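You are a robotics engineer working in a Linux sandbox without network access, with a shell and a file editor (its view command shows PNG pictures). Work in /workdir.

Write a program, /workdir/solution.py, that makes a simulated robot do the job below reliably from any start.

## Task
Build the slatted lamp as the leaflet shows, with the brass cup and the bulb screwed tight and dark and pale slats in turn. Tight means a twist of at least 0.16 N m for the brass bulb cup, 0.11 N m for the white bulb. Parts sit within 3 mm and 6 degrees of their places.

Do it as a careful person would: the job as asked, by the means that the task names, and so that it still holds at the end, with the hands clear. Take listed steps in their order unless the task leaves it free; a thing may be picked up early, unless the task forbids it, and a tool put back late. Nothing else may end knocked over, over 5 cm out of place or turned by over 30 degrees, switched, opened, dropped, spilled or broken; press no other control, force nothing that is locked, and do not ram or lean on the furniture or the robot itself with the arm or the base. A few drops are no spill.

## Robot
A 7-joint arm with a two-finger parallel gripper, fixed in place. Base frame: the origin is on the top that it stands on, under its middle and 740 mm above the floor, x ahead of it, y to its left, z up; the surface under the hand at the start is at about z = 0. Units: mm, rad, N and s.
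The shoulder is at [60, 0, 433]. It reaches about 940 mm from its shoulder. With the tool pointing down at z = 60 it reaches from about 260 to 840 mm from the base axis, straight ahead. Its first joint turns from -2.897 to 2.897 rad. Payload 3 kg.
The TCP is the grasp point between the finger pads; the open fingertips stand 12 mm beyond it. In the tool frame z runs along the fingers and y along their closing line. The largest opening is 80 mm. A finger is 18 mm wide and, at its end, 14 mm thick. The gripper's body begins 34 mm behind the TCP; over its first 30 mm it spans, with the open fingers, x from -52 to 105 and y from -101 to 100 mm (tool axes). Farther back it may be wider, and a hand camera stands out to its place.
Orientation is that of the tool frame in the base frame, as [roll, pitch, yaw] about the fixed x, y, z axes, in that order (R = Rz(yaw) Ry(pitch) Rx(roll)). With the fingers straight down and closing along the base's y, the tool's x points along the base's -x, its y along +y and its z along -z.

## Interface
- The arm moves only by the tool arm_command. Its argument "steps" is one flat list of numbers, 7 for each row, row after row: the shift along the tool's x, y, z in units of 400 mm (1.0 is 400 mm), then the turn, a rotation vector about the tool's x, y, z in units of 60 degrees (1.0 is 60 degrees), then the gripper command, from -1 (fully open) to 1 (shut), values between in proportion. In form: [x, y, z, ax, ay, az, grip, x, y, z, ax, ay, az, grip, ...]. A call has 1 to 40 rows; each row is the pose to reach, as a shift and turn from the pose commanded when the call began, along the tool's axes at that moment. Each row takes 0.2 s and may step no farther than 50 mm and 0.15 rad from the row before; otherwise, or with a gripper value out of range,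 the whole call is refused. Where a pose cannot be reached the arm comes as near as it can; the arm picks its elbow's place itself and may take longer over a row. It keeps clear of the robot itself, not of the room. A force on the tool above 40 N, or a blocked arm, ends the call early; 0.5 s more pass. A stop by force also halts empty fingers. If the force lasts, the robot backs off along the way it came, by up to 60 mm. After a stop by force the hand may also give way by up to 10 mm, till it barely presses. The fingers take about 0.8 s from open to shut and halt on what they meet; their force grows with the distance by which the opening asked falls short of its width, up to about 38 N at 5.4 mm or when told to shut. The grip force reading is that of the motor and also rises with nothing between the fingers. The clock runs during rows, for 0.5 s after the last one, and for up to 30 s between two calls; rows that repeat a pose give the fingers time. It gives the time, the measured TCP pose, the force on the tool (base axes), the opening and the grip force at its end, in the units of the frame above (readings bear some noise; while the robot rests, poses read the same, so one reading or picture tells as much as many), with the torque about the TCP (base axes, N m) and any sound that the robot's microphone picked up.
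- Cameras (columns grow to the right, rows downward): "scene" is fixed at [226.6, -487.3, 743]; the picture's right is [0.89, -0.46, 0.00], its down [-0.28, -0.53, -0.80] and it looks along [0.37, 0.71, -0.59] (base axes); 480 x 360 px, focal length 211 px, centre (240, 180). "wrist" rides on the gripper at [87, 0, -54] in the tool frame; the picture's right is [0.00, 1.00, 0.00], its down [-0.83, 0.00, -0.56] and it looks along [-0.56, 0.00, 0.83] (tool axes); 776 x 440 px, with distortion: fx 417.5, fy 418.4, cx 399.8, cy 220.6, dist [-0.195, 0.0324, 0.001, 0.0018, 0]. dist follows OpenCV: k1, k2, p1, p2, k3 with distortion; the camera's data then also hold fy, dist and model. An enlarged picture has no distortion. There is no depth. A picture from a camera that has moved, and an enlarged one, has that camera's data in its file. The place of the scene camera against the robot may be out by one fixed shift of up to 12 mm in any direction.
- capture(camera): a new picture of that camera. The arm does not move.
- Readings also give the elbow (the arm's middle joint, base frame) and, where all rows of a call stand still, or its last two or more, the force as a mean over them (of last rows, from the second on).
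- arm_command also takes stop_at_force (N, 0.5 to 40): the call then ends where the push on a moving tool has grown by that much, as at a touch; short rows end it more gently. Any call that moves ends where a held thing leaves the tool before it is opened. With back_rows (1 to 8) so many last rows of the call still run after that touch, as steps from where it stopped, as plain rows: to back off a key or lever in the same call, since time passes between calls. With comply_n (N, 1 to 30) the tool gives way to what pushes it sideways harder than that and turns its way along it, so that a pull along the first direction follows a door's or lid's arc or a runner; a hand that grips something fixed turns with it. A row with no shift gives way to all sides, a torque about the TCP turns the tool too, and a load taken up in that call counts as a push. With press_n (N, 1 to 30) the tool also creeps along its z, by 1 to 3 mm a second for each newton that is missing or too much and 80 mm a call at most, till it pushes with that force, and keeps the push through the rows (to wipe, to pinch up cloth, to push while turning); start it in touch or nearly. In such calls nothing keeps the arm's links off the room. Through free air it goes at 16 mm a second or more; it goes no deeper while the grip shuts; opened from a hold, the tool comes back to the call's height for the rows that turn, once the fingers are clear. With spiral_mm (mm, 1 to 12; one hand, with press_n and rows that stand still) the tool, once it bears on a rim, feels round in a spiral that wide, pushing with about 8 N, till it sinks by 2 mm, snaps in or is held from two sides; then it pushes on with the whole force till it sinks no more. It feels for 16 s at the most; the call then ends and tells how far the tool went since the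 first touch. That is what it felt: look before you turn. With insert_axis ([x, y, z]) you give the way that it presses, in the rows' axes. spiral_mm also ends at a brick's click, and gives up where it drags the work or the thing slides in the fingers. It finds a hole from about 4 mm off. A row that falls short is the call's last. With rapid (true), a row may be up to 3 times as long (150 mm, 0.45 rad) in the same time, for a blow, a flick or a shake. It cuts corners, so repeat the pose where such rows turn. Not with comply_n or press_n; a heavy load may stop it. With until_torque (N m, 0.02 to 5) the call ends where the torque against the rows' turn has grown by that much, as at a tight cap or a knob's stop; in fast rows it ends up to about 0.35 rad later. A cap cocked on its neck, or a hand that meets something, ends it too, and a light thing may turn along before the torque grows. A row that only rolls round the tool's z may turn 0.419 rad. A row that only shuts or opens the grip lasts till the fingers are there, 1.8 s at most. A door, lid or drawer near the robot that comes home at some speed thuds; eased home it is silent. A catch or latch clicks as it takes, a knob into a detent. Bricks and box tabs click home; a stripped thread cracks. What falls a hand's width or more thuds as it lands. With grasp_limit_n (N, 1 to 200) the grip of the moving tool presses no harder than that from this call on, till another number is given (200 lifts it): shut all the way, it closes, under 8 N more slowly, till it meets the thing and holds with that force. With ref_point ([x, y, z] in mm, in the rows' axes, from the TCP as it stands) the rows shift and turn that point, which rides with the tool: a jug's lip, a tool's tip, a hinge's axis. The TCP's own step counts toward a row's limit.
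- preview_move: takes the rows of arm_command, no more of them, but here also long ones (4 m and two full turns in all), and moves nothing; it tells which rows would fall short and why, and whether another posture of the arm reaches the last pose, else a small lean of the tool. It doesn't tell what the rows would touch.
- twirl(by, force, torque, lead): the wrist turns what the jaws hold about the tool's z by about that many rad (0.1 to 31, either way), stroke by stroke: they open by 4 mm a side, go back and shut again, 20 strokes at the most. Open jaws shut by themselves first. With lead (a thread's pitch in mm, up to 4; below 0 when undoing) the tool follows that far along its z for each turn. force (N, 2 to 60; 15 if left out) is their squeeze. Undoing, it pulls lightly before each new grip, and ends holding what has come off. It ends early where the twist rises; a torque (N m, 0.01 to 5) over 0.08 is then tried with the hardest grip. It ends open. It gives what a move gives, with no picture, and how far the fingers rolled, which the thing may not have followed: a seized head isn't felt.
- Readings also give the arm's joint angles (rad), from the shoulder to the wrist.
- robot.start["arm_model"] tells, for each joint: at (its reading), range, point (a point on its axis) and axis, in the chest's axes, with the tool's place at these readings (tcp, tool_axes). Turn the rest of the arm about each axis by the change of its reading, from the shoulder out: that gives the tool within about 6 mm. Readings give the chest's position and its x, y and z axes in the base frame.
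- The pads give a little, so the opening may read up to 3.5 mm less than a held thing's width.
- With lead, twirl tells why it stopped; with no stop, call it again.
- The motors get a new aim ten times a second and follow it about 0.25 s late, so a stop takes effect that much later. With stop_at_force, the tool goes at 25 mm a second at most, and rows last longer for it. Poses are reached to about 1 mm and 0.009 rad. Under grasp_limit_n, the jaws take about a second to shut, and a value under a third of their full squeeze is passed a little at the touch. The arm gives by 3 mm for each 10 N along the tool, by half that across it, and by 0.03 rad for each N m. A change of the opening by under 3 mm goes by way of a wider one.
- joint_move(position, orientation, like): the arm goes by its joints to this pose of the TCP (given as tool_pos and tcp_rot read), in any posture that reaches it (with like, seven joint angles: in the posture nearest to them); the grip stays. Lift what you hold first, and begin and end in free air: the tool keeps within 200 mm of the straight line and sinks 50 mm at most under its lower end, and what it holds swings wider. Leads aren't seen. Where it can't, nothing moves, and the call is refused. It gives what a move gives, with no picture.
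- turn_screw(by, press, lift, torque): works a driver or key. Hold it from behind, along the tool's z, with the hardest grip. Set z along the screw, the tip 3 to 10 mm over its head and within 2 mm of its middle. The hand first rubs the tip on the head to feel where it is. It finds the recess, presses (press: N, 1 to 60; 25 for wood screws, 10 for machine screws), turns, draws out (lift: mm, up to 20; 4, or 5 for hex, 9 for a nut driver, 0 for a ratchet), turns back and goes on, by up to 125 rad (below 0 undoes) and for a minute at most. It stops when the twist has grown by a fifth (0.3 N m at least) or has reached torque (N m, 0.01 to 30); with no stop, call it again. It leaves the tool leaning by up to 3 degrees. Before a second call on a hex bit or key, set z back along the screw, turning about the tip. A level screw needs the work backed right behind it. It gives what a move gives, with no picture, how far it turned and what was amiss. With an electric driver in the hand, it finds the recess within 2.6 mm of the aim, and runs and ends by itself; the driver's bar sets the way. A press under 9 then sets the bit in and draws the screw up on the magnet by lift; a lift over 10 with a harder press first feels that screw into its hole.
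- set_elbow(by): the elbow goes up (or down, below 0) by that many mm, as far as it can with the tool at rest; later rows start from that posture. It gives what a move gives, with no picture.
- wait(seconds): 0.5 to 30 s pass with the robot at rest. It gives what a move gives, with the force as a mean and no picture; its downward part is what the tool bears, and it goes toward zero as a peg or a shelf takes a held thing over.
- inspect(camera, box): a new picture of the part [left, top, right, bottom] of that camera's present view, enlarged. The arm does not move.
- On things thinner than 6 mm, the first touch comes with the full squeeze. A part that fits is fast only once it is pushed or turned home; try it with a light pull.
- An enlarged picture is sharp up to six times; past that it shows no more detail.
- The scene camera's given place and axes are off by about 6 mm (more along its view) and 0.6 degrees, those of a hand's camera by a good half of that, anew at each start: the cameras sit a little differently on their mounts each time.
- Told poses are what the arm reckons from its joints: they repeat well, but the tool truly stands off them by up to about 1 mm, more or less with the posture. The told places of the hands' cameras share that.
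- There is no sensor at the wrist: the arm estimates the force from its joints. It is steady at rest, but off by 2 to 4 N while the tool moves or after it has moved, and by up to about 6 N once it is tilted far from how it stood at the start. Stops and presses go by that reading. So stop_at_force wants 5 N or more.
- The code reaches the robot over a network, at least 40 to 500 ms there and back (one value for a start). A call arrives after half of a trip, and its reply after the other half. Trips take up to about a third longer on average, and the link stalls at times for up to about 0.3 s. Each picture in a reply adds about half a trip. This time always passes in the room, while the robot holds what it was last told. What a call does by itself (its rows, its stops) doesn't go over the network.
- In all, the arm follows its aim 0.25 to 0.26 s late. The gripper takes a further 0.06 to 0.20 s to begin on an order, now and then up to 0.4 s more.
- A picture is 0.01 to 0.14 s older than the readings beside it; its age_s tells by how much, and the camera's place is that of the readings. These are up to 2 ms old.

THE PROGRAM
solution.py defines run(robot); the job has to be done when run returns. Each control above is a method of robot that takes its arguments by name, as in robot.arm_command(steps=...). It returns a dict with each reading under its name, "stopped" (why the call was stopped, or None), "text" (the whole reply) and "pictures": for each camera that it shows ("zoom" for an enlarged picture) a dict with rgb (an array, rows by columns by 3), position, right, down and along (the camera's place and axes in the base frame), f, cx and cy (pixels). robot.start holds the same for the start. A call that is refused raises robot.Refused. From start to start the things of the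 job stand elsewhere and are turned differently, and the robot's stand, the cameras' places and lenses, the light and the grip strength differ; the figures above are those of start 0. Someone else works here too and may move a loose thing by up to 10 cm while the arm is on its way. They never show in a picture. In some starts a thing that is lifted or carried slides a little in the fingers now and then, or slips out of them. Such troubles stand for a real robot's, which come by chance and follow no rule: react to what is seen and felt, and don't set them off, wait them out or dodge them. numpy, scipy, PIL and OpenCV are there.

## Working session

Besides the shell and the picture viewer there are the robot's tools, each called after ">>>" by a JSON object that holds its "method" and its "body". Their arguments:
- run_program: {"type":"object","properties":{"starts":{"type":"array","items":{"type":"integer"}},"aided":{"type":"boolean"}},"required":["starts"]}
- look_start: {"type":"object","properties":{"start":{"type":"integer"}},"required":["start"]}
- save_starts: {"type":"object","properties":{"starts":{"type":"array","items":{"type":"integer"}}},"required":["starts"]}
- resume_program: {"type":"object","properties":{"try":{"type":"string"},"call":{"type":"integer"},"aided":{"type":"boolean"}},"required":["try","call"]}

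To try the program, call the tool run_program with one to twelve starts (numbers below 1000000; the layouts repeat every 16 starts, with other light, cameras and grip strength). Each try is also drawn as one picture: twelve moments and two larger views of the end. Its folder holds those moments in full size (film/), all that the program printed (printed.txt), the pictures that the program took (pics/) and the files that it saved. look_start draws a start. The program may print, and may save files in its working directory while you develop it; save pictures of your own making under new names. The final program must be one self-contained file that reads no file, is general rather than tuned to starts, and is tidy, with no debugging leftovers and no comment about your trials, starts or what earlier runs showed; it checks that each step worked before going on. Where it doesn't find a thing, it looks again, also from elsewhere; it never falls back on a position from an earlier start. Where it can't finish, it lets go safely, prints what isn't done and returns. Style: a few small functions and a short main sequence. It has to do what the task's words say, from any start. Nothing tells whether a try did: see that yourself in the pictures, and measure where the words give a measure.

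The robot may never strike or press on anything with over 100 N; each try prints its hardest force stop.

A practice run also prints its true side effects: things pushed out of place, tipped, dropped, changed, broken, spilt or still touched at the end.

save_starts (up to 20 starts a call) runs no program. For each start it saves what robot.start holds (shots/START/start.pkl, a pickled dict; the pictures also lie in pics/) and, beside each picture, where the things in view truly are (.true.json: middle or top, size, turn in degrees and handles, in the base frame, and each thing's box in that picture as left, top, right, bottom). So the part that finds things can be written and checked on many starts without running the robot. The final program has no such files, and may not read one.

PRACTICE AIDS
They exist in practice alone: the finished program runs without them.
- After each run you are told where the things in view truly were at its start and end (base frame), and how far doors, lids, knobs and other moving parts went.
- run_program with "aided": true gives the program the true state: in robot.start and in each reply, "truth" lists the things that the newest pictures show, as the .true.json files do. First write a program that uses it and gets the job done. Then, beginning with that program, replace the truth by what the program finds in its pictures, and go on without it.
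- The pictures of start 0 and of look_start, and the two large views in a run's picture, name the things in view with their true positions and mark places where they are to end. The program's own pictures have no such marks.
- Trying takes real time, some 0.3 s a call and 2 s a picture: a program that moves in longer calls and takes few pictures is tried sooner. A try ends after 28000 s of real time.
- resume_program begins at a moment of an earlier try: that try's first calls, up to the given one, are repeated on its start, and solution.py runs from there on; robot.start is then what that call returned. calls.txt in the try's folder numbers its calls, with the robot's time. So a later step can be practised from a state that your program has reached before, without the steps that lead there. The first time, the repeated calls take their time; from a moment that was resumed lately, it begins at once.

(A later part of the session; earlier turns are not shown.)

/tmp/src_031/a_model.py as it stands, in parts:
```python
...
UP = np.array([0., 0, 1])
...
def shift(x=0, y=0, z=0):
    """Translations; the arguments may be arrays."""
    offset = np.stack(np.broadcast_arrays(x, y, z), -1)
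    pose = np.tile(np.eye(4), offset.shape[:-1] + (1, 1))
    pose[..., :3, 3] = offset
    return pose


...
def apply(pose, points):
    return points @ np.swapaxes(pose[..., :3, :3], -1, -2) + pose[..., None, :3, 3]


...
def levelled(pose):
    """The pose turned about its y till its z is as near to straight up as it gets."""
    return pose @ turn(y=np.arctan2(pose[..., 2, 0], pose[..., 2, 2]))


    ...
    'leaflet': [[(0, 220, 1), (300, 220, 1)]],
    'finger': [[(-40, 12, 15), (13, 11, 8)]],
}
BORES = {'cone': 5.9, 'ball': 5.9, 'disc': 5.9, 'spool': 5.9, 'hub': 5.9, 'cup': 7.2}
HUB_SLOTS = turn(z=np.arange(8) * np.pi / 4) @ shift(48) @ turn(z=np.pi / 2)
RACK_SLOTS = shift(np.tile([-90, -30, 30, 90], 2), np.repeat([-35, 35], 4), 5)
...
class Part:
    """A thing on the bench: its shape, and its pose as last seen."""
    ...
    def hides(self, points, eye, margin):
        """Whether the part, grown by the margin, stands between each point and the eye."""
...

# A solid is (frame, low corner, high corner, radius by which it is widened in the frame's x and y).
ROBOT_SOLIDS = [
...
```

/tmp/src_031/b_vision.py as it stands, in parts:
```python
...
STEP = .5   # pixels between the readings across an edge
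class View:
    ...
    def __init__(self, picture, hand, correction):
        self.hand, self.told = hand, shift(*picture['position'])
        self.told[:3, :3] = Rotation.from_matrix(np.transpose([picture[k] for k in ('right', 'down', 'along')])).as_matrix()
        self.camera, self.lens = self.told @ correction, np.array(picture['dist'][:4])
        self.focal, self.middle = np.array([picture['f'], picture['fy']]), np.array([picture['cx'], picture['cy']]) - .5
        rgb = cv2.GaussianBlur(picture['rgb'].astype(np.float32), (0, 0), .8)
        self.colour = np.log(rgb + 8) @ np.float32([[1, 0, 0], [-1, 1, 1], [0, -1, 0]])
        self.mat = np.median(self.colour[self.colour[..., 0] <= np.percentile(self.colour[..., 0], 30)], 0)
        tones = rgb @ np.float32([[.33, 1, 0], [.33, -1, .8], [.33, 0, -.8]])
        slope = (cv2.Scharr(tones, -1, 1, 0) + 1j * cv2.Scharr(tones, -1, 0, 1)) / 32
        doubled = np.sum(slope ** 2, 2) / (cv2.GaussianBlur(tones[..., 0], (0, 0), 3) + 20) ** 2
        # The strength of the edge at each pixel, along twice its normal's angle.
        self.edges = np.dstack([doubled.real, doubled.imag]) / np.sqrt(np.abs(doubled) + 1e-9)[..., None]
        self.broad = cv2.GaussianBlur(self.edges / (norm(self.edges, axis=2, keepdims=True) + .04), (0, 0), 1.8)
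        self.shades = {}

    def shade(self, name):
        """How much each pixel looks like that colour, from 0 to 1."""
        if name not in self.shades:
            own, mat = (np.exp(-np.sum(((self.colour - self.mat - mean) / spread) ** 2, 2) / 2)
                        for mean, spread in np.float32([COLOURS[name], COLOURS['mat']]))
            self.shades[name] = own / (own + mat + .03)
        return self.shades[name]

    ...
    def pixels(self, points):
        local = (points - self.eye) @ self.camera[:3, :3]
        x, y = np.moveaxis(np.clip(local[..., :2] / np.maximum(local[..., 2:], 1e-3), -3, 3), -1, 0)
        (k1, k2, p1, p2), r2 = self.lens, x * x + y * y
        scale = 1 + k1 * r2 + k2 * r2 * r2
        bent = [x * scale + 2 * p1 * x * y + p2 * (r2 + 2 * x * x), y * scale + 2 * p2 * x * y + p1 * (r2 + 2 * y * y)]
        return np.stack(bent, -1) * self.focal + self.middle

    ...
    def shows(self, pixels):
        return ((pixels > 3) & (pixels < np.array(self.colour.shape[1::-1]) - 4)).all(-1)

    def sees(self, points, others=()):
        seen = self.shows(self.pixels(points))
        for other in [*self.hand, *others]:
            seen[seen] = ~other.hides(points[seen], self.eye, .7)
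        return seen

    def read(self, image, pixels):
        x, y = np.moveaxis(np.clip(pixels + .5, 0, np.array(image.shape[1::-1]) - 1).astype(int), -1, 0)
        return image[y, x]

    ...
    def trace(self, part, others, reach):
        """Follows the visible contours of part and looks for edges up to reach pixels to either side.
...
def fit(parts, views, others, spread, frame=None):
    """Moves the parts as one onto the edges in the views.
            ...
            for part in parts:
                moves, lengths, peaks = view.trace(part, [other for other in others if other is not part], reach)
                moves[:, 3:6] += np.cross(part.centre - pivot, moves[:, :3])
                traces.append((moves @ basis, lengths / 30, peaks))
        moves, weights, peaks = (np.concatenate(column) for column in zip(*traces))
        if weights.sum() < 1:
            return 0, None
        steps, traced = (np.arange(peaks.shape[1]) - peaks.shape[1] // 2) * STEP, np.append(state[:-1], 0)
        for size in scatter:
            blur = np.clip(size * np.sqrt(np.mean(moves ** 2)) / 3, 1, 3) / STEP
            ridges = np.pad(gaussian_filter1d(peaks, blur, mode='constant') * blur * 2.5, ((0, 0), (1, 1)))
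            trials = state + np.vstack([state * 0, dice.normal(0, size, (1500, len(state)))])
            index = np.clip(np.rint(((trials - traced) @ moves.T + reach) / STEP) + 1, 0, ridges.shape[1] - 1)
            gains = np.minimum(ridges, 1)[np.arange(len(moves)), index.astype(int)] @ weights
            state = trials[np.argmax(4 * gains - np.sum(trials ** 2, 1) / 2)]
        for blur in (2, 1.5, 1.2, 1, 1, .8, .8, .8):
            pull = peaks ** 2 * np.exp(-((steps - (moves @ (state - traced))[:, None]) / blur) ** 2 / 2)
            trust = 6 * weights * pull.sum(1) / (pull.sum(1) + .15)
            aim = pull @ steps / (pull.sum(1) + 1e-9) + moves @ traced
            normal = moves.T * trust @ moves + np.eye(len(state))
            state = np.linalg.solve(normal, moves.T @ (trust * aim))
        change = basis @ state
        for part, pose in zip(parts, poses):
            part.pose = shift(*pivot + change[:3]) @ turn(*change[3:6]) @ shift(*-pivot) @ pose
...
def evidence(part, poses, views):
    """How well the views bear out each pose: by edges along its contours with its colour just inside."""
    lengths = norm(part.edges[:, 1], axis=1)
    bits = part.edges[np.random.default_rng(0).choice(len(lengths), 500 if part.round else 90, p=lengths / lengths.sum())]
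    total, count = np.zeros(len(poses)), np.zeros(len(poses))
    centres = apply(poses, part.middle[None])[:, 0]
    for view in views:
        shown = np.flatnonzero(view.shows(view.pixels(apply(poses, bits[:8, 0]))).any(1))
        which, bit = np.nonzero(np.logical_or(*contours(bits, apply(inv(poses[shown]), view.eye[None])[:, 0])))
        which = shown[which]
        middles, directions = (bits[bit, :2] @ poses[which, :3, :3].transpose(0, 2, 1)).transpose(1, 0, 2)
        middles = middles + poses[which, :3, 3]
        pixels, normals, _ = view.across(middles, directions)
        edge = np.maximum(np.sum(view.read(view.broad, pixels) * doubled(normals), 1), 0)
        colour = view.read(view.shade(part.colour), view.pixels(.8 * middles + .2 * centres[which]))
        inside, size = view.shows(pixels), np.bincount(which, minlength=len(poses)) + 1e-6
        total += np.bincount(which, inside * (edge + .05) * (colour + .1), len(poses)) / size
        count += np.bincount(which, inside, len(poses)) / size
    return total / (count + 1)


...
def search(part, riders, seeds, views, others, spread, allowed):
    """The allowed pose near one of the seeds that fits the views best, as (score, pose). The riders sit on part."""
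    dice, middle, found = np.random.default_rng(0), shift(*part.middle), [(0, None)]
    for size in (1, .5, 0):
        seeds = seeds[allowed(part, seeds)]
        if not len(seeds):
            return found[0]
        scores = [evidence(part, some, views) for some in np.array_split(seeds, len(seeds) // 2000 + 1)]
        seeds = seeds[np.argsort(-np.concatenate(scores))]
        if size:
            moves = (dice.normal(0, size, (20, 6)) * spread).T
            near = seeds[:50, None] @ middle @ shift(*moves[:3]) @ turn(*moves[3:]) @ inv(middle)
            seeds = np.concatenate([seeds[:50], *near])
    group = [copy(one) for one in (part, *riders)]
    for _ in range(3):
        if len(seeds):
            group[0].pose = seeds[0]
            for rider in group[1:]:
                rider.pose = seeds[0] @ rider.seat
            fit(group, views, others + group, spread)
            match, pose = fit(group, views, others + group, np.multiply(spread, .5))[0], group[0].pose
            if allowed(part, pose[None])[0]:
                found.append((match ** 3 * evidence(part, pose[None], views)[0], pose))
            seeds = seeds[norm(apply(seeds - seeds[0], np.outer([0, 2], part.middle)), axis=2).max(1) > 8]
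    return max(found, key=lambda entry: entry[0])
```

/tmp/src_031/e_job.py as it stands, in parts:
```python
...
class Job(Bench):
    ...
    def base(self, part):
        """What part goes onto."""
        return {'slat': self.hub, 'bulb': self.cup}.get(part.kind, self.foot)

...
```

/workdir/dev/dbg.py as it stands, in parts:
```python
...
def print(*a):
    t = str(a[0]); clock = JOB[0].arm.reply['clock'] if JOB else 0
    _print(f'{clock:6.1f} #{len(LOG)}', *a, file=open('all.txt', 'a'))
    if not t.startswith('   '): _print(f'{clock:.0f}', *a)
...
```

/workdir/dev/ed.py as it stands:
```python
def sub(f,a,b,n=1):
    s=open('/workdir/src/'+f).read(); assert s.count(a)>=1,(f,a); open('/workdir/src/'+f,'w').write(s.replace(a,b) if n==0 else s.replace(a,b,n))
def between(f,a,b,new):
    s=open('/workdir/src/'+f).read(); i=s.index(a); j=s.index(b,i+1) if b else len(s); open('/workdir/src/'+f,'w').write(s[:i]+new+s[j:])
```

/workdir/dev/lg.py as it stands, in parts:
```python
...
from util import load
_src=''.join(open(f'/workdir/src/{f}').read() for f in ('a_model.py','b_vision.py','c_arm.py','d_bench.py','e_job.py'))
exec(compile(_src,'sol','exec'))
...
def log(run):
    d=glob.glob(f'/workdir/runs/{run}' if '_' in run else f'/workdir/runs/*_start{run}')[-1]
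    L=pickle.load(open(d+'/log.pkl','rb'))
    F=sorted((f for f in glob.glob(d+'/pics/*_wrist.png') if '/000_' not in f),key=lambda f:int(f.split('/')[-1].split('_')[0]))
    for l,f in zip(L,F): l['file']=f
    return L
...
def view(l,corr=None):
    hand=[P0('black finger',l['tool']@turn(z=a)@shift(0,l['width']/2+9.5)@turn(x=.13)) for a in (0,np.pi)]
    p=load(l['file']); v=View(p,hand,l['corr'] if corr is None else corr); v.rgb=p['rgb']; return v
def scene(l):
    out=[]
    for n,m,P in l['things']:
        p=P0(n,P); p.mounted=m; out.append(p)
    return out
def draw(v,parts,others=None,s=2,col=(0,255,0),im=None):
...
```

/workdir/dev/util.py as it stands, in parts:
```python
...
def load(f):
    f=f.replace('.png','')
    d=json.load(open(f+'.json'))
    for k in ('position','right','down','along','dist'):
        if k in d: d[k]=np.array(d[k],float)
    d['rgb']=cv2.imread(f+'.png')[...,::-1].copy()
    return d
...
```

View /tmp/a.png

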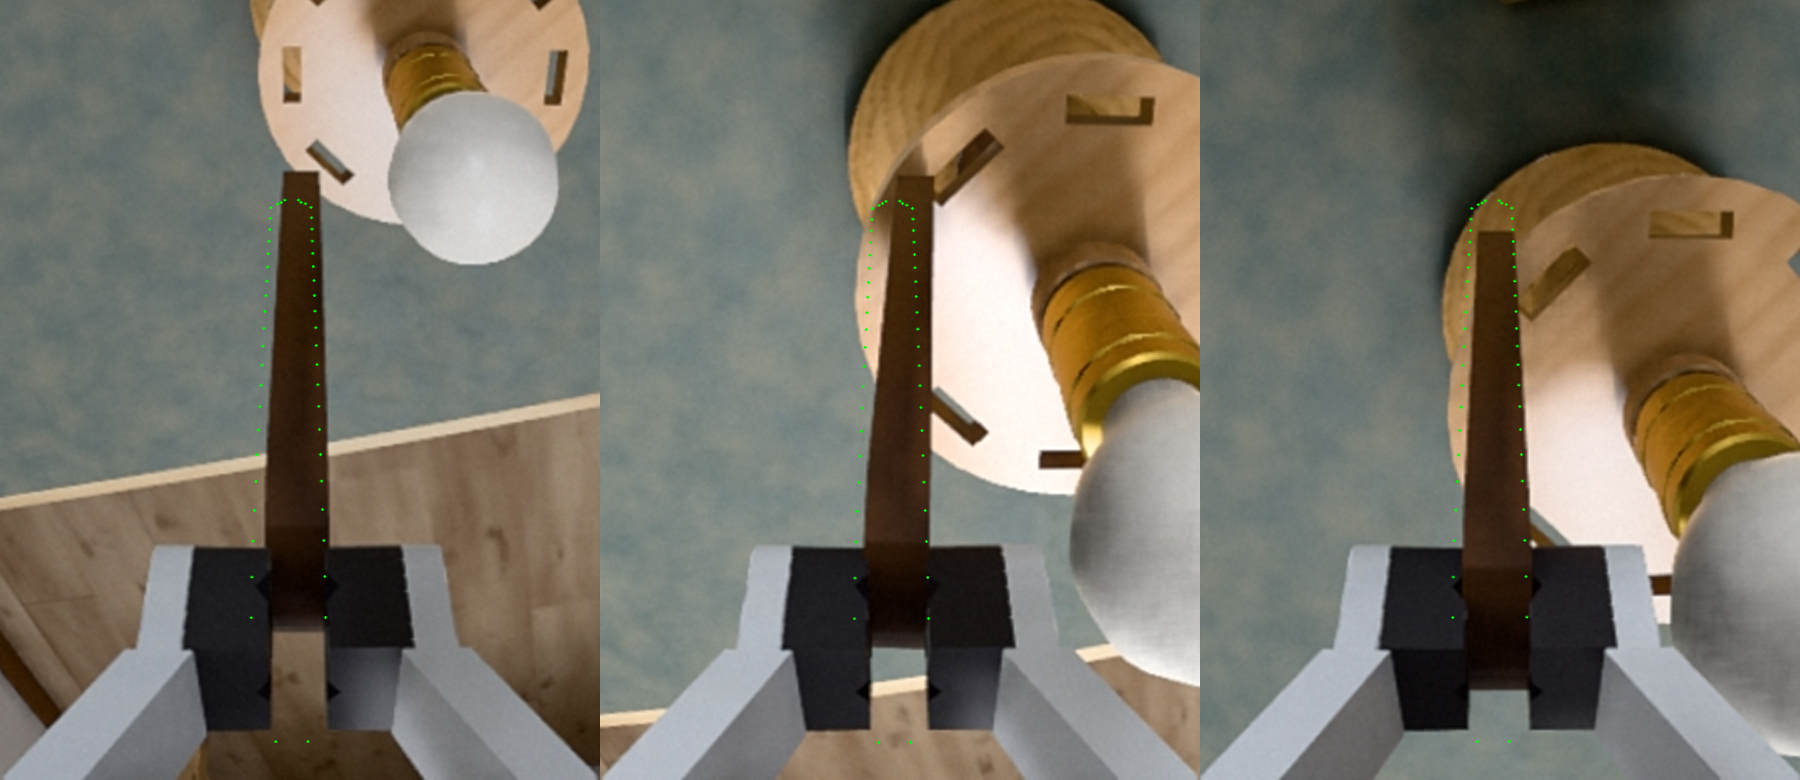

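```bash
cd /workdir && grep calib runs/031*/all.txt | cut -c6-150; for s in 204 208 209 211 212 213 216 218 219 222; do echo $s $(grep " hand " runs/031_start$s/all.txt | awk -F'[][]' '{split($2,a," "); printf "%s ", a[2]}'); done
python3 - <<'EOF'
exec(open('/workdir/dev/ed.py').read())
sub('a_model.py',"""    'finger': [[(-40, 12, 15), (13, 11, 8)]],
""","""    'finger': [[(-40, 12, 15), (13, 11, 8)]],
    'plate': [[(60, 172.5, 170), (100, 172.5, 170)]],
    'trunk': [[(100, 100, 75), (480, 70, 65)]],
""")
sub('a_model.py',"""# A solid is (frame""","""STAND = [Part('black plate', shift(-32.5, 40)), Part('white trunk', shift(40))]   # as it blocks the camera's sight
# A solid is (frame""")
sub('b_vision.py',"""        self.hand, self.told = hand, shift(*picture['position'])""","""        self.robot, self.told = hand + STAND, shift(*picture['position'])""")
sub('b_vision.py',"""        self.colour = np.log(rgb + 8) @ np.float32([[1, 0, 0], [-1, 1, 1], [0, -1, 0]])
        self.mat = np.median(self.colour[self.colour[..., 0] <= np.percentile(self.colour[..., 0], 30)], 0)
""","""        colour = np.log(rgb + 8) @ np.float32([[1, 0, 0], [-1, 1, 1], [0, -1, 0]])
        self.mat = np.median(colour[colour[..., 0] <= np.percentile(colour[..., 0], 30)], 0)
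        self.colour = np.float16(colour)
""")
sub('b_vision.py',"""        self.broad = cv2.GaussianBlur(self.edges / (norm(self.edges, axis=2, keepdims=True) + .04), (0, 0), 1.8)
""","""        self.broad = np.float16(cv2.GaussianBlur(self.edges / (norm(self.edges, axis=2, keepdims=True) + .04), (0, 0), 1.8))
""")
sub('b_vision.py',"self.shades[name] = own / (own + mat + .03)","self.shades[name] = np.float16(own / (own + mat + .03))")
between('b_vision.py',"    def sees(self","    def read(","""    def hidden(self, points, others=()):
        hidden = np.zeros(len(points), bool)
        for other in [*self.robot, *others]:
            hidden |= other.hides(points, self.eye, .7)
        return hidden

    def sees(self, points, others=()):
        seen = self.shows(self.pixels(points))
        seen[seen] = ~self.hidden(points[seen], others)
        return seen

""")
sub('b_vision.py',"        return image[y, x]","        return np.float32(image[y, x])")
sub('b_vision.py',"""        for size in scatter:
            blur = np.clip(size * np.sqrt(np.mean(moves ** 2)) / 3, 1, 3) / STEP
            ridges = np.pad(gaussian_filter1d(peaks, blur, mode='constant') * blur * 2.5, ((0, 0), (1, 1)))
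            trials = state + np.vstack([state * 0, dice.normal(0, size, (1500, len(state)))])
            index = np.clip(np.rint(((trials - traced) @ moves.T + reach) / STEP) + 1, 0, ridges.shape[1] - 1)
            gains = np.minimum(ridges, 1)[np.arange(len(moves)), index.astype(int)] @ weights
            state = trials[np.argmax(4 * gains - np.sum(trials ** 2, 1) / 2)]
""","""        for size in scatter:
            skip, blur = len(moves) // 600 + 1, np.clip(size * np.sqrt(np.mean(moves ** 2)) / 3, 1, 3) / STEP
            ridges = np.pad(gaussian_filter1d(peaks[::skip], blur, mode='constant') * blur * 2.5, ((0, 0), (1, 1)))
            trials = state + np.vstack([state * 0, dice.normal(0, size, (1500, len(state)))])
            index = np.clip(np.rint(((trials - traced) @ moves[::skip].T + reach) / STEP) + 1, 0, ridges.shape[1] - 1)
            gains = np.minimum(ridges, 1)[np.arange(len(ridges)), index.astype(int)] @ weights[::skip] * skip
            state = trials[np.argmax(4 * gains - np.sum(trials ** 2, 1) / 2)]
""")
sub('b_vision.py',"shown = np.flatnonzero(view.shows(view.pixels(apply(poses, bits[:8, 0]))).any(1))","shown = np.flatnonzero(view.shows(view.pixels(apply(poses, bits[:8, 0]))).any(1) & ~view.hidden(centres))")
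sub('b_vision.py',"len(seeds) // 2000 + 1","len(seeds) // 600 + 1")
EOF
sed -i 's/\*v\.hand/*v.robot/' dev/lg.py
(python3 dev/surv.py 223 v > /tmp/s223.txt 2>&1 &  timeout 500 python3 dev/surv.py 201 v > /tmp/s201.txt 2>&1; wait); cat /tmp/s223.txt /tmp/s201.txt | cut -c1-160
```

```text
031_start204/all.txt: 102.6 #13    calib [-0.  -2.9 -5.9] [-12.9   5.4 -10.3] (76, np.float64(0.7650066160897432))
031_start208/all.txt:  94.3 #13    calib [ 0.9  3.4 -5. ] [-2.6 -7.2 54.6] (59, np.float64(0.6637441361539589))
031_start209/all.txt: 118.3 #13    calib [ 3.9 -2.1 -0.2] [-9.5  8.6 35.2] (57, np.float64(0.9861623180472224))
031_start211/all.txt:  95.1 #13    calib [-3.   4.   3.4] [-23.  -22.8  -8.6] (72, np.float64(0.8172322373792691))
031_start212/all.txt:  84.4 #13    calib [ 0.8  0.7 -2.2] [ -1.6   0.  -33.6] (69, np.float64(0.7589630781995739))
031_start213/all.txt:  85.0 #13    calib [-3.3  0.6  4.9] [-0.2  4.3 50.1] (76, np.float64(0.8640045540985546))
031_start216/all.txt:  86.3 #13    calib [-1.9  5.1  1.1] [ 38.9  26.8 -46.7] (62, np.float64(0.5572678991383162))
031_start218/all.txt: 100.8 #13    calib [-0.  -3.8  0.6] [ 5.5 28.4  5.6] (59, np.float64(0.5923959537657029))
031_start219/all.txt:  83.1 #13    calib [ 2.7 -1.1 -1.4] [-0.2  4.5  2.7] (76, np.float64(0.8389703303211367))
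031_start222/all.txt:  84.8 #13    calib [-0.2 -5.   0.2] [-2.   4.   3.8] (71, np.float64(1.5087166900996332))
204 0.7 0.6 0.4 0.3 0.5 0.6 0.2 0.2 0.6 0.6 0.4 0.4 0.3 0.3 0.6 0.6 0.8 0.7 0.5 0.4 -0. 0.4 0. 0.3 0.1 0.7 0.7 0.7 0.4 0.5 0.6 0.4 0.3 0.2
208 0.5 0.1 0.2 0.2 0.5 0.4 0.3 0.4 1.1 0.3 0.3 0.4 0.2 0.2 0.2 0.1 0.1 1. 0. -0.2 -0.1
209 0.3 -0.1 -0. 0.2 0.2 -0. -0.1 0. -0.1 0.2 -0. -0.3 -0.4 -0.1 0.2 0. -0. -0.1 -0.3 0.2 0.1 0.3 0.2 0.4 -0. 0.6 0.1 -0. 0.1 -0.1 0.
211 -0.5 -0.2 -0.2 -0.2 -0.2 0. -0.4 -0.3 -0.3 -0.1 -0.3 -0.4 0.6 0.4 0.1 0.1 -0.2 -0.2 -0.3 -0. 0.1 -0.1 -0.2 0. 0. 0.4 0.2 -0. 0.2 0.2
212 -0.2 -0.2 -0.1 -0.1 0.2 0.5 0.2 -0.1 -0.3 0. -0. -0. -0. -0.1 0.2 -0. -0.2 -0.3 -0.5 -0.2 -0.3 0.1 0.1 0.4 0.4 0.5 0. 0.2 0. 0.3 0.2 0.2 0.1 0.3 0.2 0.2 -0.4 0. -0.2 -0. 0. 0.1 0.2 0.2 -0.3 -0.3 -0.3
213 -0.3 -0.3 -0.3 -0.3 -0.1 -0.2 -0.3 -0.6 -0.1 -0.1 -0.7 -0.4 -0.3 -0.2 0.2 -0.1 0.2 -0.2 -0.2 -0.4 -0.2 -0.1 -0.3 -0.3 -0.2 -0.2 0. -0.2 -0.2 -0.1
216 -0.4 -0.3 -0.2 -0.4 0.1 0.2 -0.2 -0.3 -0.1 -0.4 -0.4 -0.4 -0.3 -0.1 -0.3 -0.3 -0.1 -0.5 -0.3 0.2 0.3 -0. 0. -0.1 -0. -0.2 -0.3 0.1 -0.4 -0.4 -0.4
218 0.1 0.4 -0.2 0.1 0.2 0.1 -0.2 -0.3 0.9 0.9 0.5 -0.2 0. -0.3 -0.4 -0. -0.1 0.3 0.5 0.8 -0.1 -0.2 0.3 0.7 0.6 0.3 0.3 0.5 0.2 -0.2 -0.2 -0.2 -0.3 -0.3
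219 0.2 0.1 0.4 0.3 0.2 0.4 0.1 0.1 0.2 0.2 0.1 0.1 0.2 0.3 0.1 0.2 -0.4 -0.3 -0.3 -0.2 0.3 0.3 -0.1 0.4 -0.3 0.2 -0.3 -0.5 0.2 0.1 -0.1 -0.3
222 -0.4 -0.3 -0.1 -0.3 -0.2 -0.4 -0.4 -0.3 -0.4 -0.2 -0.3 -0.2 -0. -0.3 -0.2 -0.3 -0.7 -0.4 0. 0.5 0.5 0.4 0.3 0. -0.3 0.2 -0.1 -0.2 0.1 -0.4 -0.1 -0.4 -0.5
      [begin] cpu 0.7s peak 84 MB
      [overview 9] cpu 1.7s peak 177 MB
      [calibrate] cpu 15.0s peak 230 MB
(array([ 1.43,  1.93,  3.12, -0.01, -0.  , -0.  ]), 34, np.float64(0.34395032492067046))
   locate oak foot 0.212 (array([ 419.25, -254.14,   -0.  ]), 0)
      [oak foot] cpu 17.6s peak 232 MB
   locate birch hub 0.264 (array([ 847.1, -182.9,   -0. ]), 0)
      [birch hub] cpu 24.7s peak 252 MB
   locate wooden rack 0.112 (array([ 218.85, -289.44,    0.  ]), 0)
      [wooden rack] cpu 33.5s peak 265 MB
   darkness [ 0.87 -0.77 -0.82  0.58 -0.82  0.85  0.81 -0.72]
   locate walnut cone 0.431 (array([ 560.64, -290.47,    0.  ]), 0)
      [walnut cone] cpu 36.5s peak 265 MB
   locate maple ball 0.478 (array([344.37, -60.96,   0.  ]), 0)
      [maple ball] cpu 38.9s peak 265 MB
   locate red disc 0.53 (array([ 824.62, -323.31,    0.  ]), 0)
      [red disc] cpu 41.6s peak 265 MB
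   locate cherry spool 0.246 (array([ 562.03, -394.14,    0.  ]), 0)
      [cherry spool] cpu 44.4s peak 265 MB
   locate brass cup 0.398 (array([ 661.37, -208.18,   -0.  ]), 0)
      [brass cup] cpu 47.4s peak 265 MB
   locate white bulb 0.151 (array([612.81, -28.47,   0.  ]), 0)
      [white bulb] cpu 50.0s peak 265 MB
   locate white leaflet 0.307 (array([ 859.1 , -408.92,    3.93]), 30)
      [white leaflet] cpu 55.2s peak 285 MB
      [round] cpu 55.6s peak 285 MB
      [calibrate] cpu 72.7s peak 285 MB
(array([ 1.67,  2.07,  3.02, -0.01, -0.  , -0.  ]), 74, np.float64(0.5579215056050435))
      [end] cpu 76.5s peak 289 MB
      [begin] cpu 0.6s peak 84 MB
      [overview 9] cpu 1.4s peak 177 MB
      [calibrate] cpu 12.3s peak 231 MB
(array([-2.73,  1.05,  3.81,  0.  , -0.  ,  0.01]), 27, np.float64(0.4829759364713748))
   locate oak foot 0.194 (array([494.09, 470.86,   0.  ]), 0)
      [oak foot] cpu 14.9s peak 236 MB
   locate birch hub 0.093 (array([ -5.05, 282.76,   0.  ]), 0)
      [birch hub] cpu 19.8s peak 248 MB
   locate wooden rack 0.137 (array([631.37, 339.07,   0.  ]), 0)
      [wooden rack] cpu 28.4s peak 279 MB
   darkness [ 0.89 -0.8  -0.82  0.91 -0.82  0.91  0.89 -0.76]
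   locate walnut cone 0.511 (array([389.62,  63.91,  -0.  ]), 0)
      [walnut cone] cpu 31.1s peak 279 MB
   locate maple ball 0.397 (array([121.11, 286.93,   0.  ]), 0)
      [maple ball] cpu 33.1s peak 279 MB
   locate red disc 0.576 (array([499.27, 123.03,   0.  ]), 0)
      [red disc] cpu 36.1s peak 279 MB
   locate cherry spool 0.123 (array([158.78,  65.86,   0.  ]), 0)
      [cherry spool] cpu 38.9s peak 279 MB
   locate brass cup 0.446 (array([347.45, 190.52,   0.  ]), 0)
      [brass cup] cpu 41.9s peak 279 MB
   locate white bulb 0.264 (array([377.99, 317.23,   0.  ]), 0)
      [white bulb] cpu 44.5s peak 279 MB
   locate white leaflet 0.176 (array([ 26.23, 459.95,   4.12]), 31)
      [white leaflet] cpu 50.3s peak 285 MB
      [round] cpu 50.6s peak 285 MB
      [calibrate] cpu 64.6s peak 285 MB
(array([-2.83,  0.94,  3.74,  0.  , -0.  ,  0.01]), 56, np.float64(0.49266721128386504))
      [end] cpu 68.7s peak 296 MB
```

```bash
cd /workdir && cat > dev/hold.py <<'EOF'
# in-hand estimators against the logged truth (relative to the error of the lamp's estimate), also with made-up slides
exec(open('/workdir/dev/lg.py').read())
def est(part,v,others,start,frame,snug,slides,pen):
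    out=[]
    for s in slides:
        q=copy(part); q.pose=shift(z=-s)@start
        sp=np.array(snug,float); 
        if s: sp[2]=3
        out.append((fit([q],[v],others,sp,frame)[0]-pen*(s!=0),s,q.pose))
    return max(out,key=lambda e:e[0])
SP={'old':((.5,.1,1,0,.005,0),(0,),0),'a':((.5,.5,1,0,.005,0),(0,),0),'b':((1,.5,1,0,.01,0),(0,),0),'c':((1,.6,1,.003,.01,0),(0,6,13,20),.04)}
rows=[]
for r in sys.argv[2:]:
  L=log(r); ref=None
  for i,l in enumerate(L[:-1]):
    h=l['held']
    if h is None: ref=None; continue
    if ref is None: ref=l['hold']; n=0
    if l['by'][-1]!='insert': continue
    n+=1
    if n>2: continue
    S=scene(l); part=S[h]; v=view(l); nx=scene(L[i+1]); base=nx[5] if h>7 else nx[0]
    T=[t for t in l['truth'] if t['name']==part.name]
    th=[t for t in l['truth'] if t['name'].split()[-1] in (('hub',) if h>7 else ('foot','base'))]
    if not T or not th: continue
    t=min(T,key=lambda t:norm(t['centre']-part.centre)); fr=levelled(l['tool'])
    others=[p for k,p in enumerate(nx) if k!=h and p.pose is not None]
    true=np.array([*t['centre'][:2],np.mean(t['foot_top_z'])])+np.append(base.pose[:2,3]-th[0]['centre'][:2],0)
    def err(P): return (apply(P,UP[None]*part.height/2)[0]-true)@fr[:3,:3]
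    e={'none':(0,0,err(l['tool']@ref))}
    for k,sp in SP.items():
        m,s,P=est(part,v,others,l['tool']@ref,fr,*sp); e[k]=(m,s,err(P))
    for fake in (4,9,16):
        m,s,P=est(part,v,others,shift(z=fake)@l['tool']@ref,fr,*SP['c']); e[f'f{fake}']=(m,s,err(P))
    rows.append((r,i,n,part.kind,part.colour,e))
pickle.dump(rows,open(f'/tmp/hold{sys.argv[1]}.pkl','wb'))
EOF
cat > dev/hold2.py <<'EOF'
import pickle,numpy as np,sys
np.set_printoptions(precision=2,suppress=True,linewidth=200)
rows=pickle.load(open('/tmp/hold0.pkl','rb'))+pickle.load(open('/tmp/hold1.pkl','rb'))
for grp,f in (('round',lambda r:r[3]!='slat'),('slat',lambda r:r[3]=='slat')):
  for n in (1,2):
    R=[r for r in rows if f(r) and r[2]==n and abs(r[5]['none'][2][2])<3]; print(grp,n,len(R))
    for k in R[0][5]:
        E=np.array([r[5][k][2] for r in R]); print(f'  {k:5}','mean',E.mean(0),'rms',np.sqrt((E**2).mean(0)),'max',np.abs(E).max(0),'match',np.percentile([r[5][k][0] for r in R],[0,10,50]),'slid',sum(r[5][k][1]!=0 for r in R))
for r in rows:
    if abs(r[5]['none'][2][2])>=3: print(r[:5],{k:(round(m,2),s,e.round(1).tolist()) for k,(m,s,e) in r[5].items() if k[0]!='f'})
EOF
time (OMP_NUM_THREADS=1 python3 dev/hold.py 0 204 208 209 211 212 & OMP_NUM_THREADS=1 python3 dev/hold.py 1 213 216 218 219 222; wait); python3 dev/hold2.py
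```

```text
round 1 45
  none  mean [-0.39  0.12  0.08] rms [0.74 0.61 0.34] max [1.9  1.43 0.74] match [0. 0. 0.] slid 0
  old   mean [-0.17  0.09  0.07] rms [0.57 0.52 0.36] max [1.34 1.17 0.87] match [0.67 0.84 0.94] slid 0
  a     mean [-0.22  0.09  0.14] rms [0.58 0.52 0.38] max [1.37 1.1  1.24] match [0.72 0.84 0.93] slid 0
  b     mean [-0.17  0.09  0.12] rms [0.58 0.52 0.36] max [1.35 1.11 1.17] match [0.7  0.83 0.93] slid 0
  c     mean [-0.17  0.09  0.12] rms [0.59 0.52 0.37] max [1.35 1.09 1.16] match [0.78 0.84 0.94] slid 3
  f4    mean [-0.56  0.08  0.49] rms [0.81 0.52 0.71] max [1.72 1.1  2.78] match [0.76 0.85 0.95] slid 4
  f9    mean [-0.18  0.09  0.7 ] rms [0.55 0.51 2.32] max [ 1.37  1.09 10.1 ] match [0.72 0.82 0.9 ] slid 42
  f16   mean [-0.17  0.09  0.74] rms [0.58 0.52 3.14] max [ 1.58  1.09 19.31] match [0.72 0.83 0.92] slid 44
round 2 45
  none  mean [-0.28  0.07 -0.01] rms [0.73 0.52 0.32] max [1.64 1.22 0.88] match [0. 0. 0.] slid 0
  old   mean [-0.07  0.02 -0.06] rms [0.5  0.44 0.36] max [1.23 0.98 1.04] match [0.73 0.84 0.92] slid 0
  a     mean [-0.12  0.02  0.01] rms [0.5  0.43 0.36] max [1.24 0.92 0.99] match [0.76 0.84 0.93] slid 0
  b     mean [-0.07  0.02 -0.01] rms [0.48 0.43 0.35] max [1.22 0.92 0.89] match [0.75 0.84 0.94] slid 0
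  c     mean [-0.06  0.02 -0.02] rms [0.5  0.43 0.35] max [1.23 0.92 0.93] match [0.79 0.85 0.94] slid 1
  f4    mean [-0.36  0.02  0.26] rms [0.72 0.43 0.57] max [1.98 0.91 2.28] match [0.79 0.85 0.93] slid 10
  f9    mean [-0.06  0.03  0.14] rms [0.52 0.43 1.33] max [1.4  0.92 8.59] match [0.76 0.83 0.91] slid 44
  f16   mean [-0.02  0.03  0.99] rms [0.51 0.43 4.24] max [ 1.4   0.92 19.31] match [0.78 0.83 0.92] slid 43
slat 1 64
  none  mean [-0.47  0.15  0.5 ] rms [0.89 0.58 0.6 ] max [2.12 1.39 1.38] match [0. 0. 0.] slid 0
  old   mean [-0.4   0.12  0.48] rms [0.71 0.46 0.76] max [1.41 1.38 1.95] match [0.84 0.89 0.95] slid 0
  a     mean [-0.41  0.12  0.48] rms [0.72 0.46 0.77] max [1.41 1.37 1.84] match [0.84 0.89 0.95] slid 0
  b     mean [-0.46  0.13  0.49] rms [0.71 0.46 0.72] max [1.25 1.36 1.76] match [0.83 0.89 0.96] slid 0
  c     mean [-0.36  0.13  0.19] rms [0.8  0.45 1.25] max [2.25 1.34 5.74] match [0.83 0.92 0.96] slid 7
  f4    mean [-1.62  0.13  3.6 ] rms [1.78 0.45 3.91] max [2.63 1.36 5.59] match [0.86 0.9  0.96] slid 4
  f9    mean [-0.78  0.13  3.38] rms [1.34 0.45 5.33] max [ 3.84  1.35 10.19] match [0.8  0.89 0.94] slid 45
  f16   mean [-0.96  0.13  2.63] rms [1.33 0.45 4.54] max [ 2.91  1.35 17.33] match [0.83 0.89 0.93] slid 62
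slat 2 64
  none  mean [-0.5   0.07  0.41] rms [0.87 0.53 0.53] max [1.92 1.76 1.28] match [0. 0. 0.] slid 0
  old   mean [-0.38  0.03  0.45] rms [0.68 0.43 0.78] max [1.84 1.47 1.64] match [0.64 0.9  0.95] slid 0
  a     mean [-0.38  0.03  0.48] rms [0.7  0.42 0.81] max [1.94 1.44 1.66] match [0.83 0.91 0.95] slid 0
  b     mean [-0.52  0.03  0.45] rms [0.78 0.42 0.7 ] max [2.26 1.43 1.58] match [0.87 0.9  0.96] slid 0
  c     mean [-0.47  0.04  0.19] rms [0.79 0.41 1.44] max [2.59 1.4  9.62] match [0.9  0.92 0.96] slid 5
  f4    mean [-1.17  0.03  2.83] rms [1.57 0.42 3.88] max [2.62 1.38 8.86] match [0.87 0.92 0.96] slid 13
  f9    mean [-0.83  0.02  3.26] rms [1.41 0.42 5.66] max [ 3.79  1.39 13.51] match [0.87 0.91 0.93] slid 43
  f16   mean [-0.86  0.03  4.04] rms [1.26 0.42 6.81] max [ 2.64  1.45 16.6 ] match [0.89 0.91 0.93] slid 55
('208', 59, 1, 'slat', 'walnut') {'none': (0, 0, [-0.8, -1.8, 16.9]), 'old': (np.float64(0.47), 0, [-0.2, -0.8, 17.9]), 'a': (np.float64(0.58), 0, [-0.4, -0.5, 17.8]), 'b': (np.float64(0.65), 0, [0.3, -0.5, 17.5]), 'c': (np.float64(0.96), 13, [-0.6, -0.2, 0.0])}
('208', 60, 2, 'slat', 'walnut') {'none': (0, 0, [1.5, -3.1, 13.9]), 'old': (np.float64(0.39), 0, [1.8, -2.6, 13.5]), 'a': (np.float64(0.35), 0, [1.5, -2.4, 12.4]), 'b': (np.float64(0.38), 0, [2.5, -2.1, 13.7]), 'c': (np.float64(0.47), 6, [1.6, -1.1, 3.9])}
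real	0m52.549s
user	1m25.494s
sys	0m0.403s
```

```bash
cd /workdir && python3 - <<'EOF'
s=open('dev/hold.py').read()
s=s.replace("""        out.append((fit([q],[v],others,sp,frame)[0]-pen*(s!=0),s,q.pose))""","""        fit([q],[v],others,sp,frame); moves,lengths,peaks=v.trace(q,others,1.5); w=lengths*(np.abs(moves[:,2])+.1)
        out.append((w@np.minimum(2*peaks.max(1),1)/(w.sum()+1e-6)-pen*(s!=0),s,q.pose))""")
s=s.replace("""SP={'old':((.5,.1,1,0,.005,0),(0,),0),'a':((.5,.5,1,0,.005,0),(0,),0),'b':((1,.5,1,0,.01,0),(0,),0),'c':((1,.6,1,.003,.01,0),(0,6,13,20),.04)}""","""SP={'a':((.6,.6,1,0,.006,0),(0,),0),'c':((.6,.6,1,0,.006,0),(0,5,10,15,20),.1)}""")
open('dev/hold.py','w').write(s)
EOF
time (OMP_NUM_THREADS=1 python3 dev/hold.py 0 204 208 209 211 212 & OMP_NUM_THREADS=1 python3 dev/hold.py 1 213 216 218 219 222; wait); python3 dev/hold2.py
cat > /tmp/t2.py <<'EOF'
exec(open('/workdir/dev/lg.py').read())
rows=pickle.load(open('/tmp/hold0.pkl','rb'))+pickle.load(open('/tmp/hold1.pkl','rb'))
R=[r for r in rows if r[3]=='slat' and r[2]==1][::5][:12]; ims=[]
for r in R:
    L=log(r[0]); l=L[r[1]]; part=scene(l)[l['held']]; part.pose=l['tool']@L[r[1]+1]['hold']
    v=view(l); im=draw(v,[part],[part],s=2); ims.append(im[200:880,720:880])
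cv2.imwrite('/tmp/a.png',np.hstack(ims))
EOF
python3 /tmp/t2.py
```

```text
round 1 45
  none  mean [-0.39  0.12  0.08] rms [0.74 0.61 0.34] max [1.9  1.43 0.74] match [0. 0. 0.] slid 0
  a     mean [-0.2   0.09  0.13] rms [0.58 0.52 0.37] max [1.37 1.11 1.28] match [0.76 0.85 0.95] slid 0
  c     mean [-0.2   0.09  0.13] rms [0.58 0.52 0.37] max [1.37 1.11 1.28] match [0.76 0.85 0.95] slid 0
  f4    mean [-0.49  0.09  0.41] rms [0.74 0.52 0.64] max [1.63 1.09 2.75] match [0.79 0.82 0.92] slid 5
  f9    mean [-0.22  0.09  1.29] rms [0.56 0.52 3.29] max [ 1.29  1.11 10.88] match [0.68 0.78 0.86] slid 39
  f16   mean [-0.23  0.08  0.77] rms [0.57 0.52 3.19] max [ 1.48  1.11 19.76] match [0.69 0.76 0.86] slid 44
round 2 45
  none  mean [-0.28  0.07 -0.01] rms [0.73 0.52 0.32] max [1.64 1.22 0.88] match [0. 0. 0.] slid 0
  a     mean [-0.1   0.02  0.01] rms [0.48 0.43 0.35] max [1.15 0.92 1.06] match [0.79 0.87 0.95] slid 0
  c     mean [-0.1   0.02  0.01] rms [0.48 0.43 0.35] max [1.15 0.92 1.06] match [0.79 0.87 0.95] slid 0
  f4    mean [-0.39  0.02  0.25] rms [0.65 0.43 0.46] max [1.53 0.92 1.13] match [0.77 0.84 0.94] slid 5
  f9    mean [-0.13  0.02  1.19] rms [0.53 0.43 3.36] max [ 1.58  0.91 10.32] match [0.69 0.79 0.86] slid 39
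  f16   mean [-0.1   0.02  1.06] rms [0.51 0.43 4.33] max [ 1.34  0.92 19.8 ] match [0.7  0.79 0.85] slid 43
slat 1 64
  none  mean [-0.47  0.15  0.5 ] rms [0.89 0.58 0.6 ] max [2.12 1.39 1.38] match [0. 0. 0.] slid 0
  a     mean [-0.42  0.12  0.48] rms [0.71 0.46 0.76] max [1.37 1.37 1.86] match [0.79 0.83 0.97] slid 0
  c     mean [-0.42  0.12  0.48] rms [0.71 0.46 0.76] max [1.37 1.37 1.86] match [0.79 0.83 0.97] slid 0
  f4    mean [-1.29  0.11  3.3 ] rms [1.48 0.46 3.5 ] max [2.44 1.4  4.74] match [0.76 0.83 0.99] slid 4
  f9    mean [-0.56  0.12  0.59] rms [1.07 0.45 3.4 ] max [ 2.68  1.38 11.66] match [0.71 0.74 0.89] slid 60
  f16   mean [-0.69  0.12  1.89] rms [1.06 0.46 3.61] max [ 2.62  1.38 16.62] match [0.71 0.73 0.89] slid 62
slat 2 64
  none  mean [-0.5   0.07  0.41] rms [0.87 0.53 0.53] max [1.92 1.76 1.28] match [0. 0. 0.] slid 0
  a     mean [-0.44  0.03  0.46] rms [0.71 0.42 0.75] max [1.94 1.44 1.65] match [0.74 0.82 0.98] slid 0
  c     mean [-0.43  0.03 -0.68] rms [0.8  0.42 3.21] max [ 1.94  1.4  12.56] match [0.77 0.86 0.98] slid 9
  f4    mean [-0.96  0.02  1.14] rms [1.3  0.42 5.1 ] max [ 2.49  1.44 14.67] match [0.7  0.85 0.97] slid 18
  f9    mean [-0.47  0.02 -1.08] rms [0.99 0.42 4.59] max [ 2.23  1.39 12.77] match [0.72 0.8  0.89] slid 61
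  f16   mean [-0.58  0.03  1.37] rms [0.99 0.42 3.7 ] max [ 2.26  1.44 17.86] match [0.68 0.72 0.89] slid 62
('208', 59, 1, 'slat', 'walnut') {'none': (0, 0, [-0.8, -1.8, 16.9]), 'a': (np.float64(0.49), 0, [-0.3, -0.5, 17.8]), 'c': (np.float64(0.85), 15, [-0.7, -0.5, 0.1])}
('208', 60, 2, 'slat', 'walnut') {'none': (0, 0, [1.5, -3.1, 13.9]), 'a': (np.float64(0.3), 0, [1.6, -2.4, 12.3]), 'c': (np.float64(0.59), 20, [1.1, -2.2, -5.3])}
real	0m55.495s
user	1m32.357s
sys	0m0.324s
```

View /tmp/a.png

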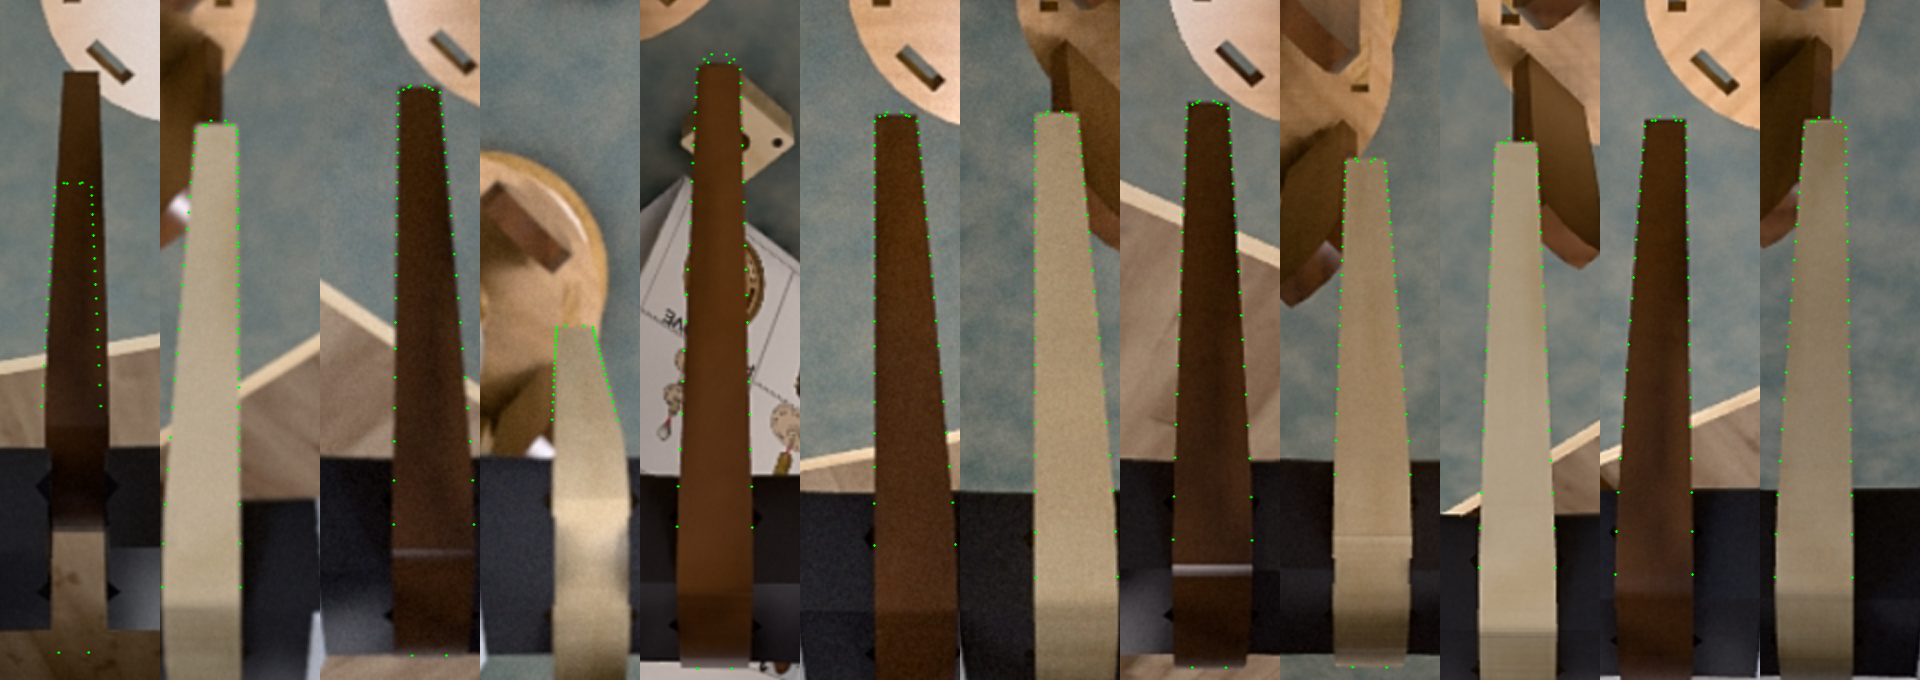

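```bash
cd /workdir && sed -n 142,175p runs/031_start208/all.txt | cut -c1-170; cat > /tmp/t2.py <<'EOF'
exec(open('/workdir/dev/lg.py').read())
L=log('208'); ims=[]
for i in range(64,76):
    l=L[i]; v=view(l); t=[t for t in l['truth'] if t['name']=='walnut slat' and t['centre'][2]>120]
    if t and i==64: print(t)
    ims.append(cv2.resize(v.rgb[...,::-1],None,fx=.64,fy=.64,interpolation=cv2.INTER_AREA))
cv2.imwrite('/tmp/a.png',np.vstack([np.hstack(ims[k:k+3]) for k in (0,3,6,9)]))
EOF
python3 /tmp/t2.py
```

```text
 700.4 #64    lamp 0.84 [ 0.1 -0. ]
 700.4 #64    seat walnut slat 0.29 [ 0.1 -2.   0.2]
 721.8 #68    seat walnut slat 0.32 [-0.2  0.7  3. ]
 721.8 #68 the walnut slat is not on the lamp
 742.1 #72    locate walnut slat 0.011 (array([437.1, 139.3, 116.4]), 180)
 782.1 #79    locate walnut slat 0.038 (array([440.2, 139.8,  -2.4]), 1)
 808.4 #83    locate walnut slat 0.012 (array([438.3, 140.7, 115.3]), 179)
 846.6 #90    locate walnut slat 0 False
 871.3 #94    locate walnut slat 0.029 (array([427.2, 148.5,  12.1]), 0)
 907.9 #100    locate walnut slat 0.101 (array([428.4, 147.4,  12. ]), 0)
 907.9 #100    locate walnut slat 0.038 (array([429. , 147.3, 126.9]), 179)
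 907.9 #100 the walnut slat is nowhere to be seen
 932.5 #104    locate walnut slat 0.037 (array([441.7, 139.6,  11.6]), 0)
 970.9 #111    locate walnut slat 0 False
 996.8 #115    locate walnut slat 0.029 (array([442. , 139.2,  11.4]), 0)
1037.7 #123    locate walnut slat 0 False
1064.1 #127    locate walnut slat 0.036 (array([441.8, 139.1,  10.4]), 0)
1104.1 #134    locate walnut slat 0 False
1104.1 #134 the walnut slat is nowhere to be seen
1131.8 #138    locate walnut slat 0.027 (array([439.4, 141.6, 123.6]), 179)
1169.2 #145    locate walnut slat 0 False
1193.2 #149    locate walnut slat 0.046 (array([439.5, 140.7,   9.6]), 1)
1234.9 #157    locate walnut slat 0 False
1262.0 #161    locate walnut slat 0.032 (array([442. , 139.1,   9.7]), 0)
1300.9 #168    locate walnut slat 0 False
1300.9 #168 the walnut slat is nowhere to be seen
1328.3 #172    locate walnut slat 0.037 (array([441.9, 139. ,  10.8]), 0)
1367.7 #179    locate walnut slat 0.04 (array([439.6, 143.3,  -1.1]), 1)
1393.4 #183    locate walnut slat 0.032 (array([441.8, 139.6,  11.6]), 0)
1437.8 #191    locate walnut slat 0 False
1465.7 #195    locate walnut slat 0.026 (array([439. , 141.7, 123.8]), 179)
1506.4 #202    locate walnut slat 0 False
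1506.4 #202 the walnut slat is nowhere to be seen
1534.5 #206    locate walnut slat 0.034 (array([428.5, 148. ,  14.3]), 1)
[{'name': 'walnut slat', 'centre': [357.0, 297.0, 165.0], 'size': [30.0, 8.0, 115.0], 'yaw': -150.0, 'tilt': 90, 'foot_top_z': [161.0, 169.0]}]
```

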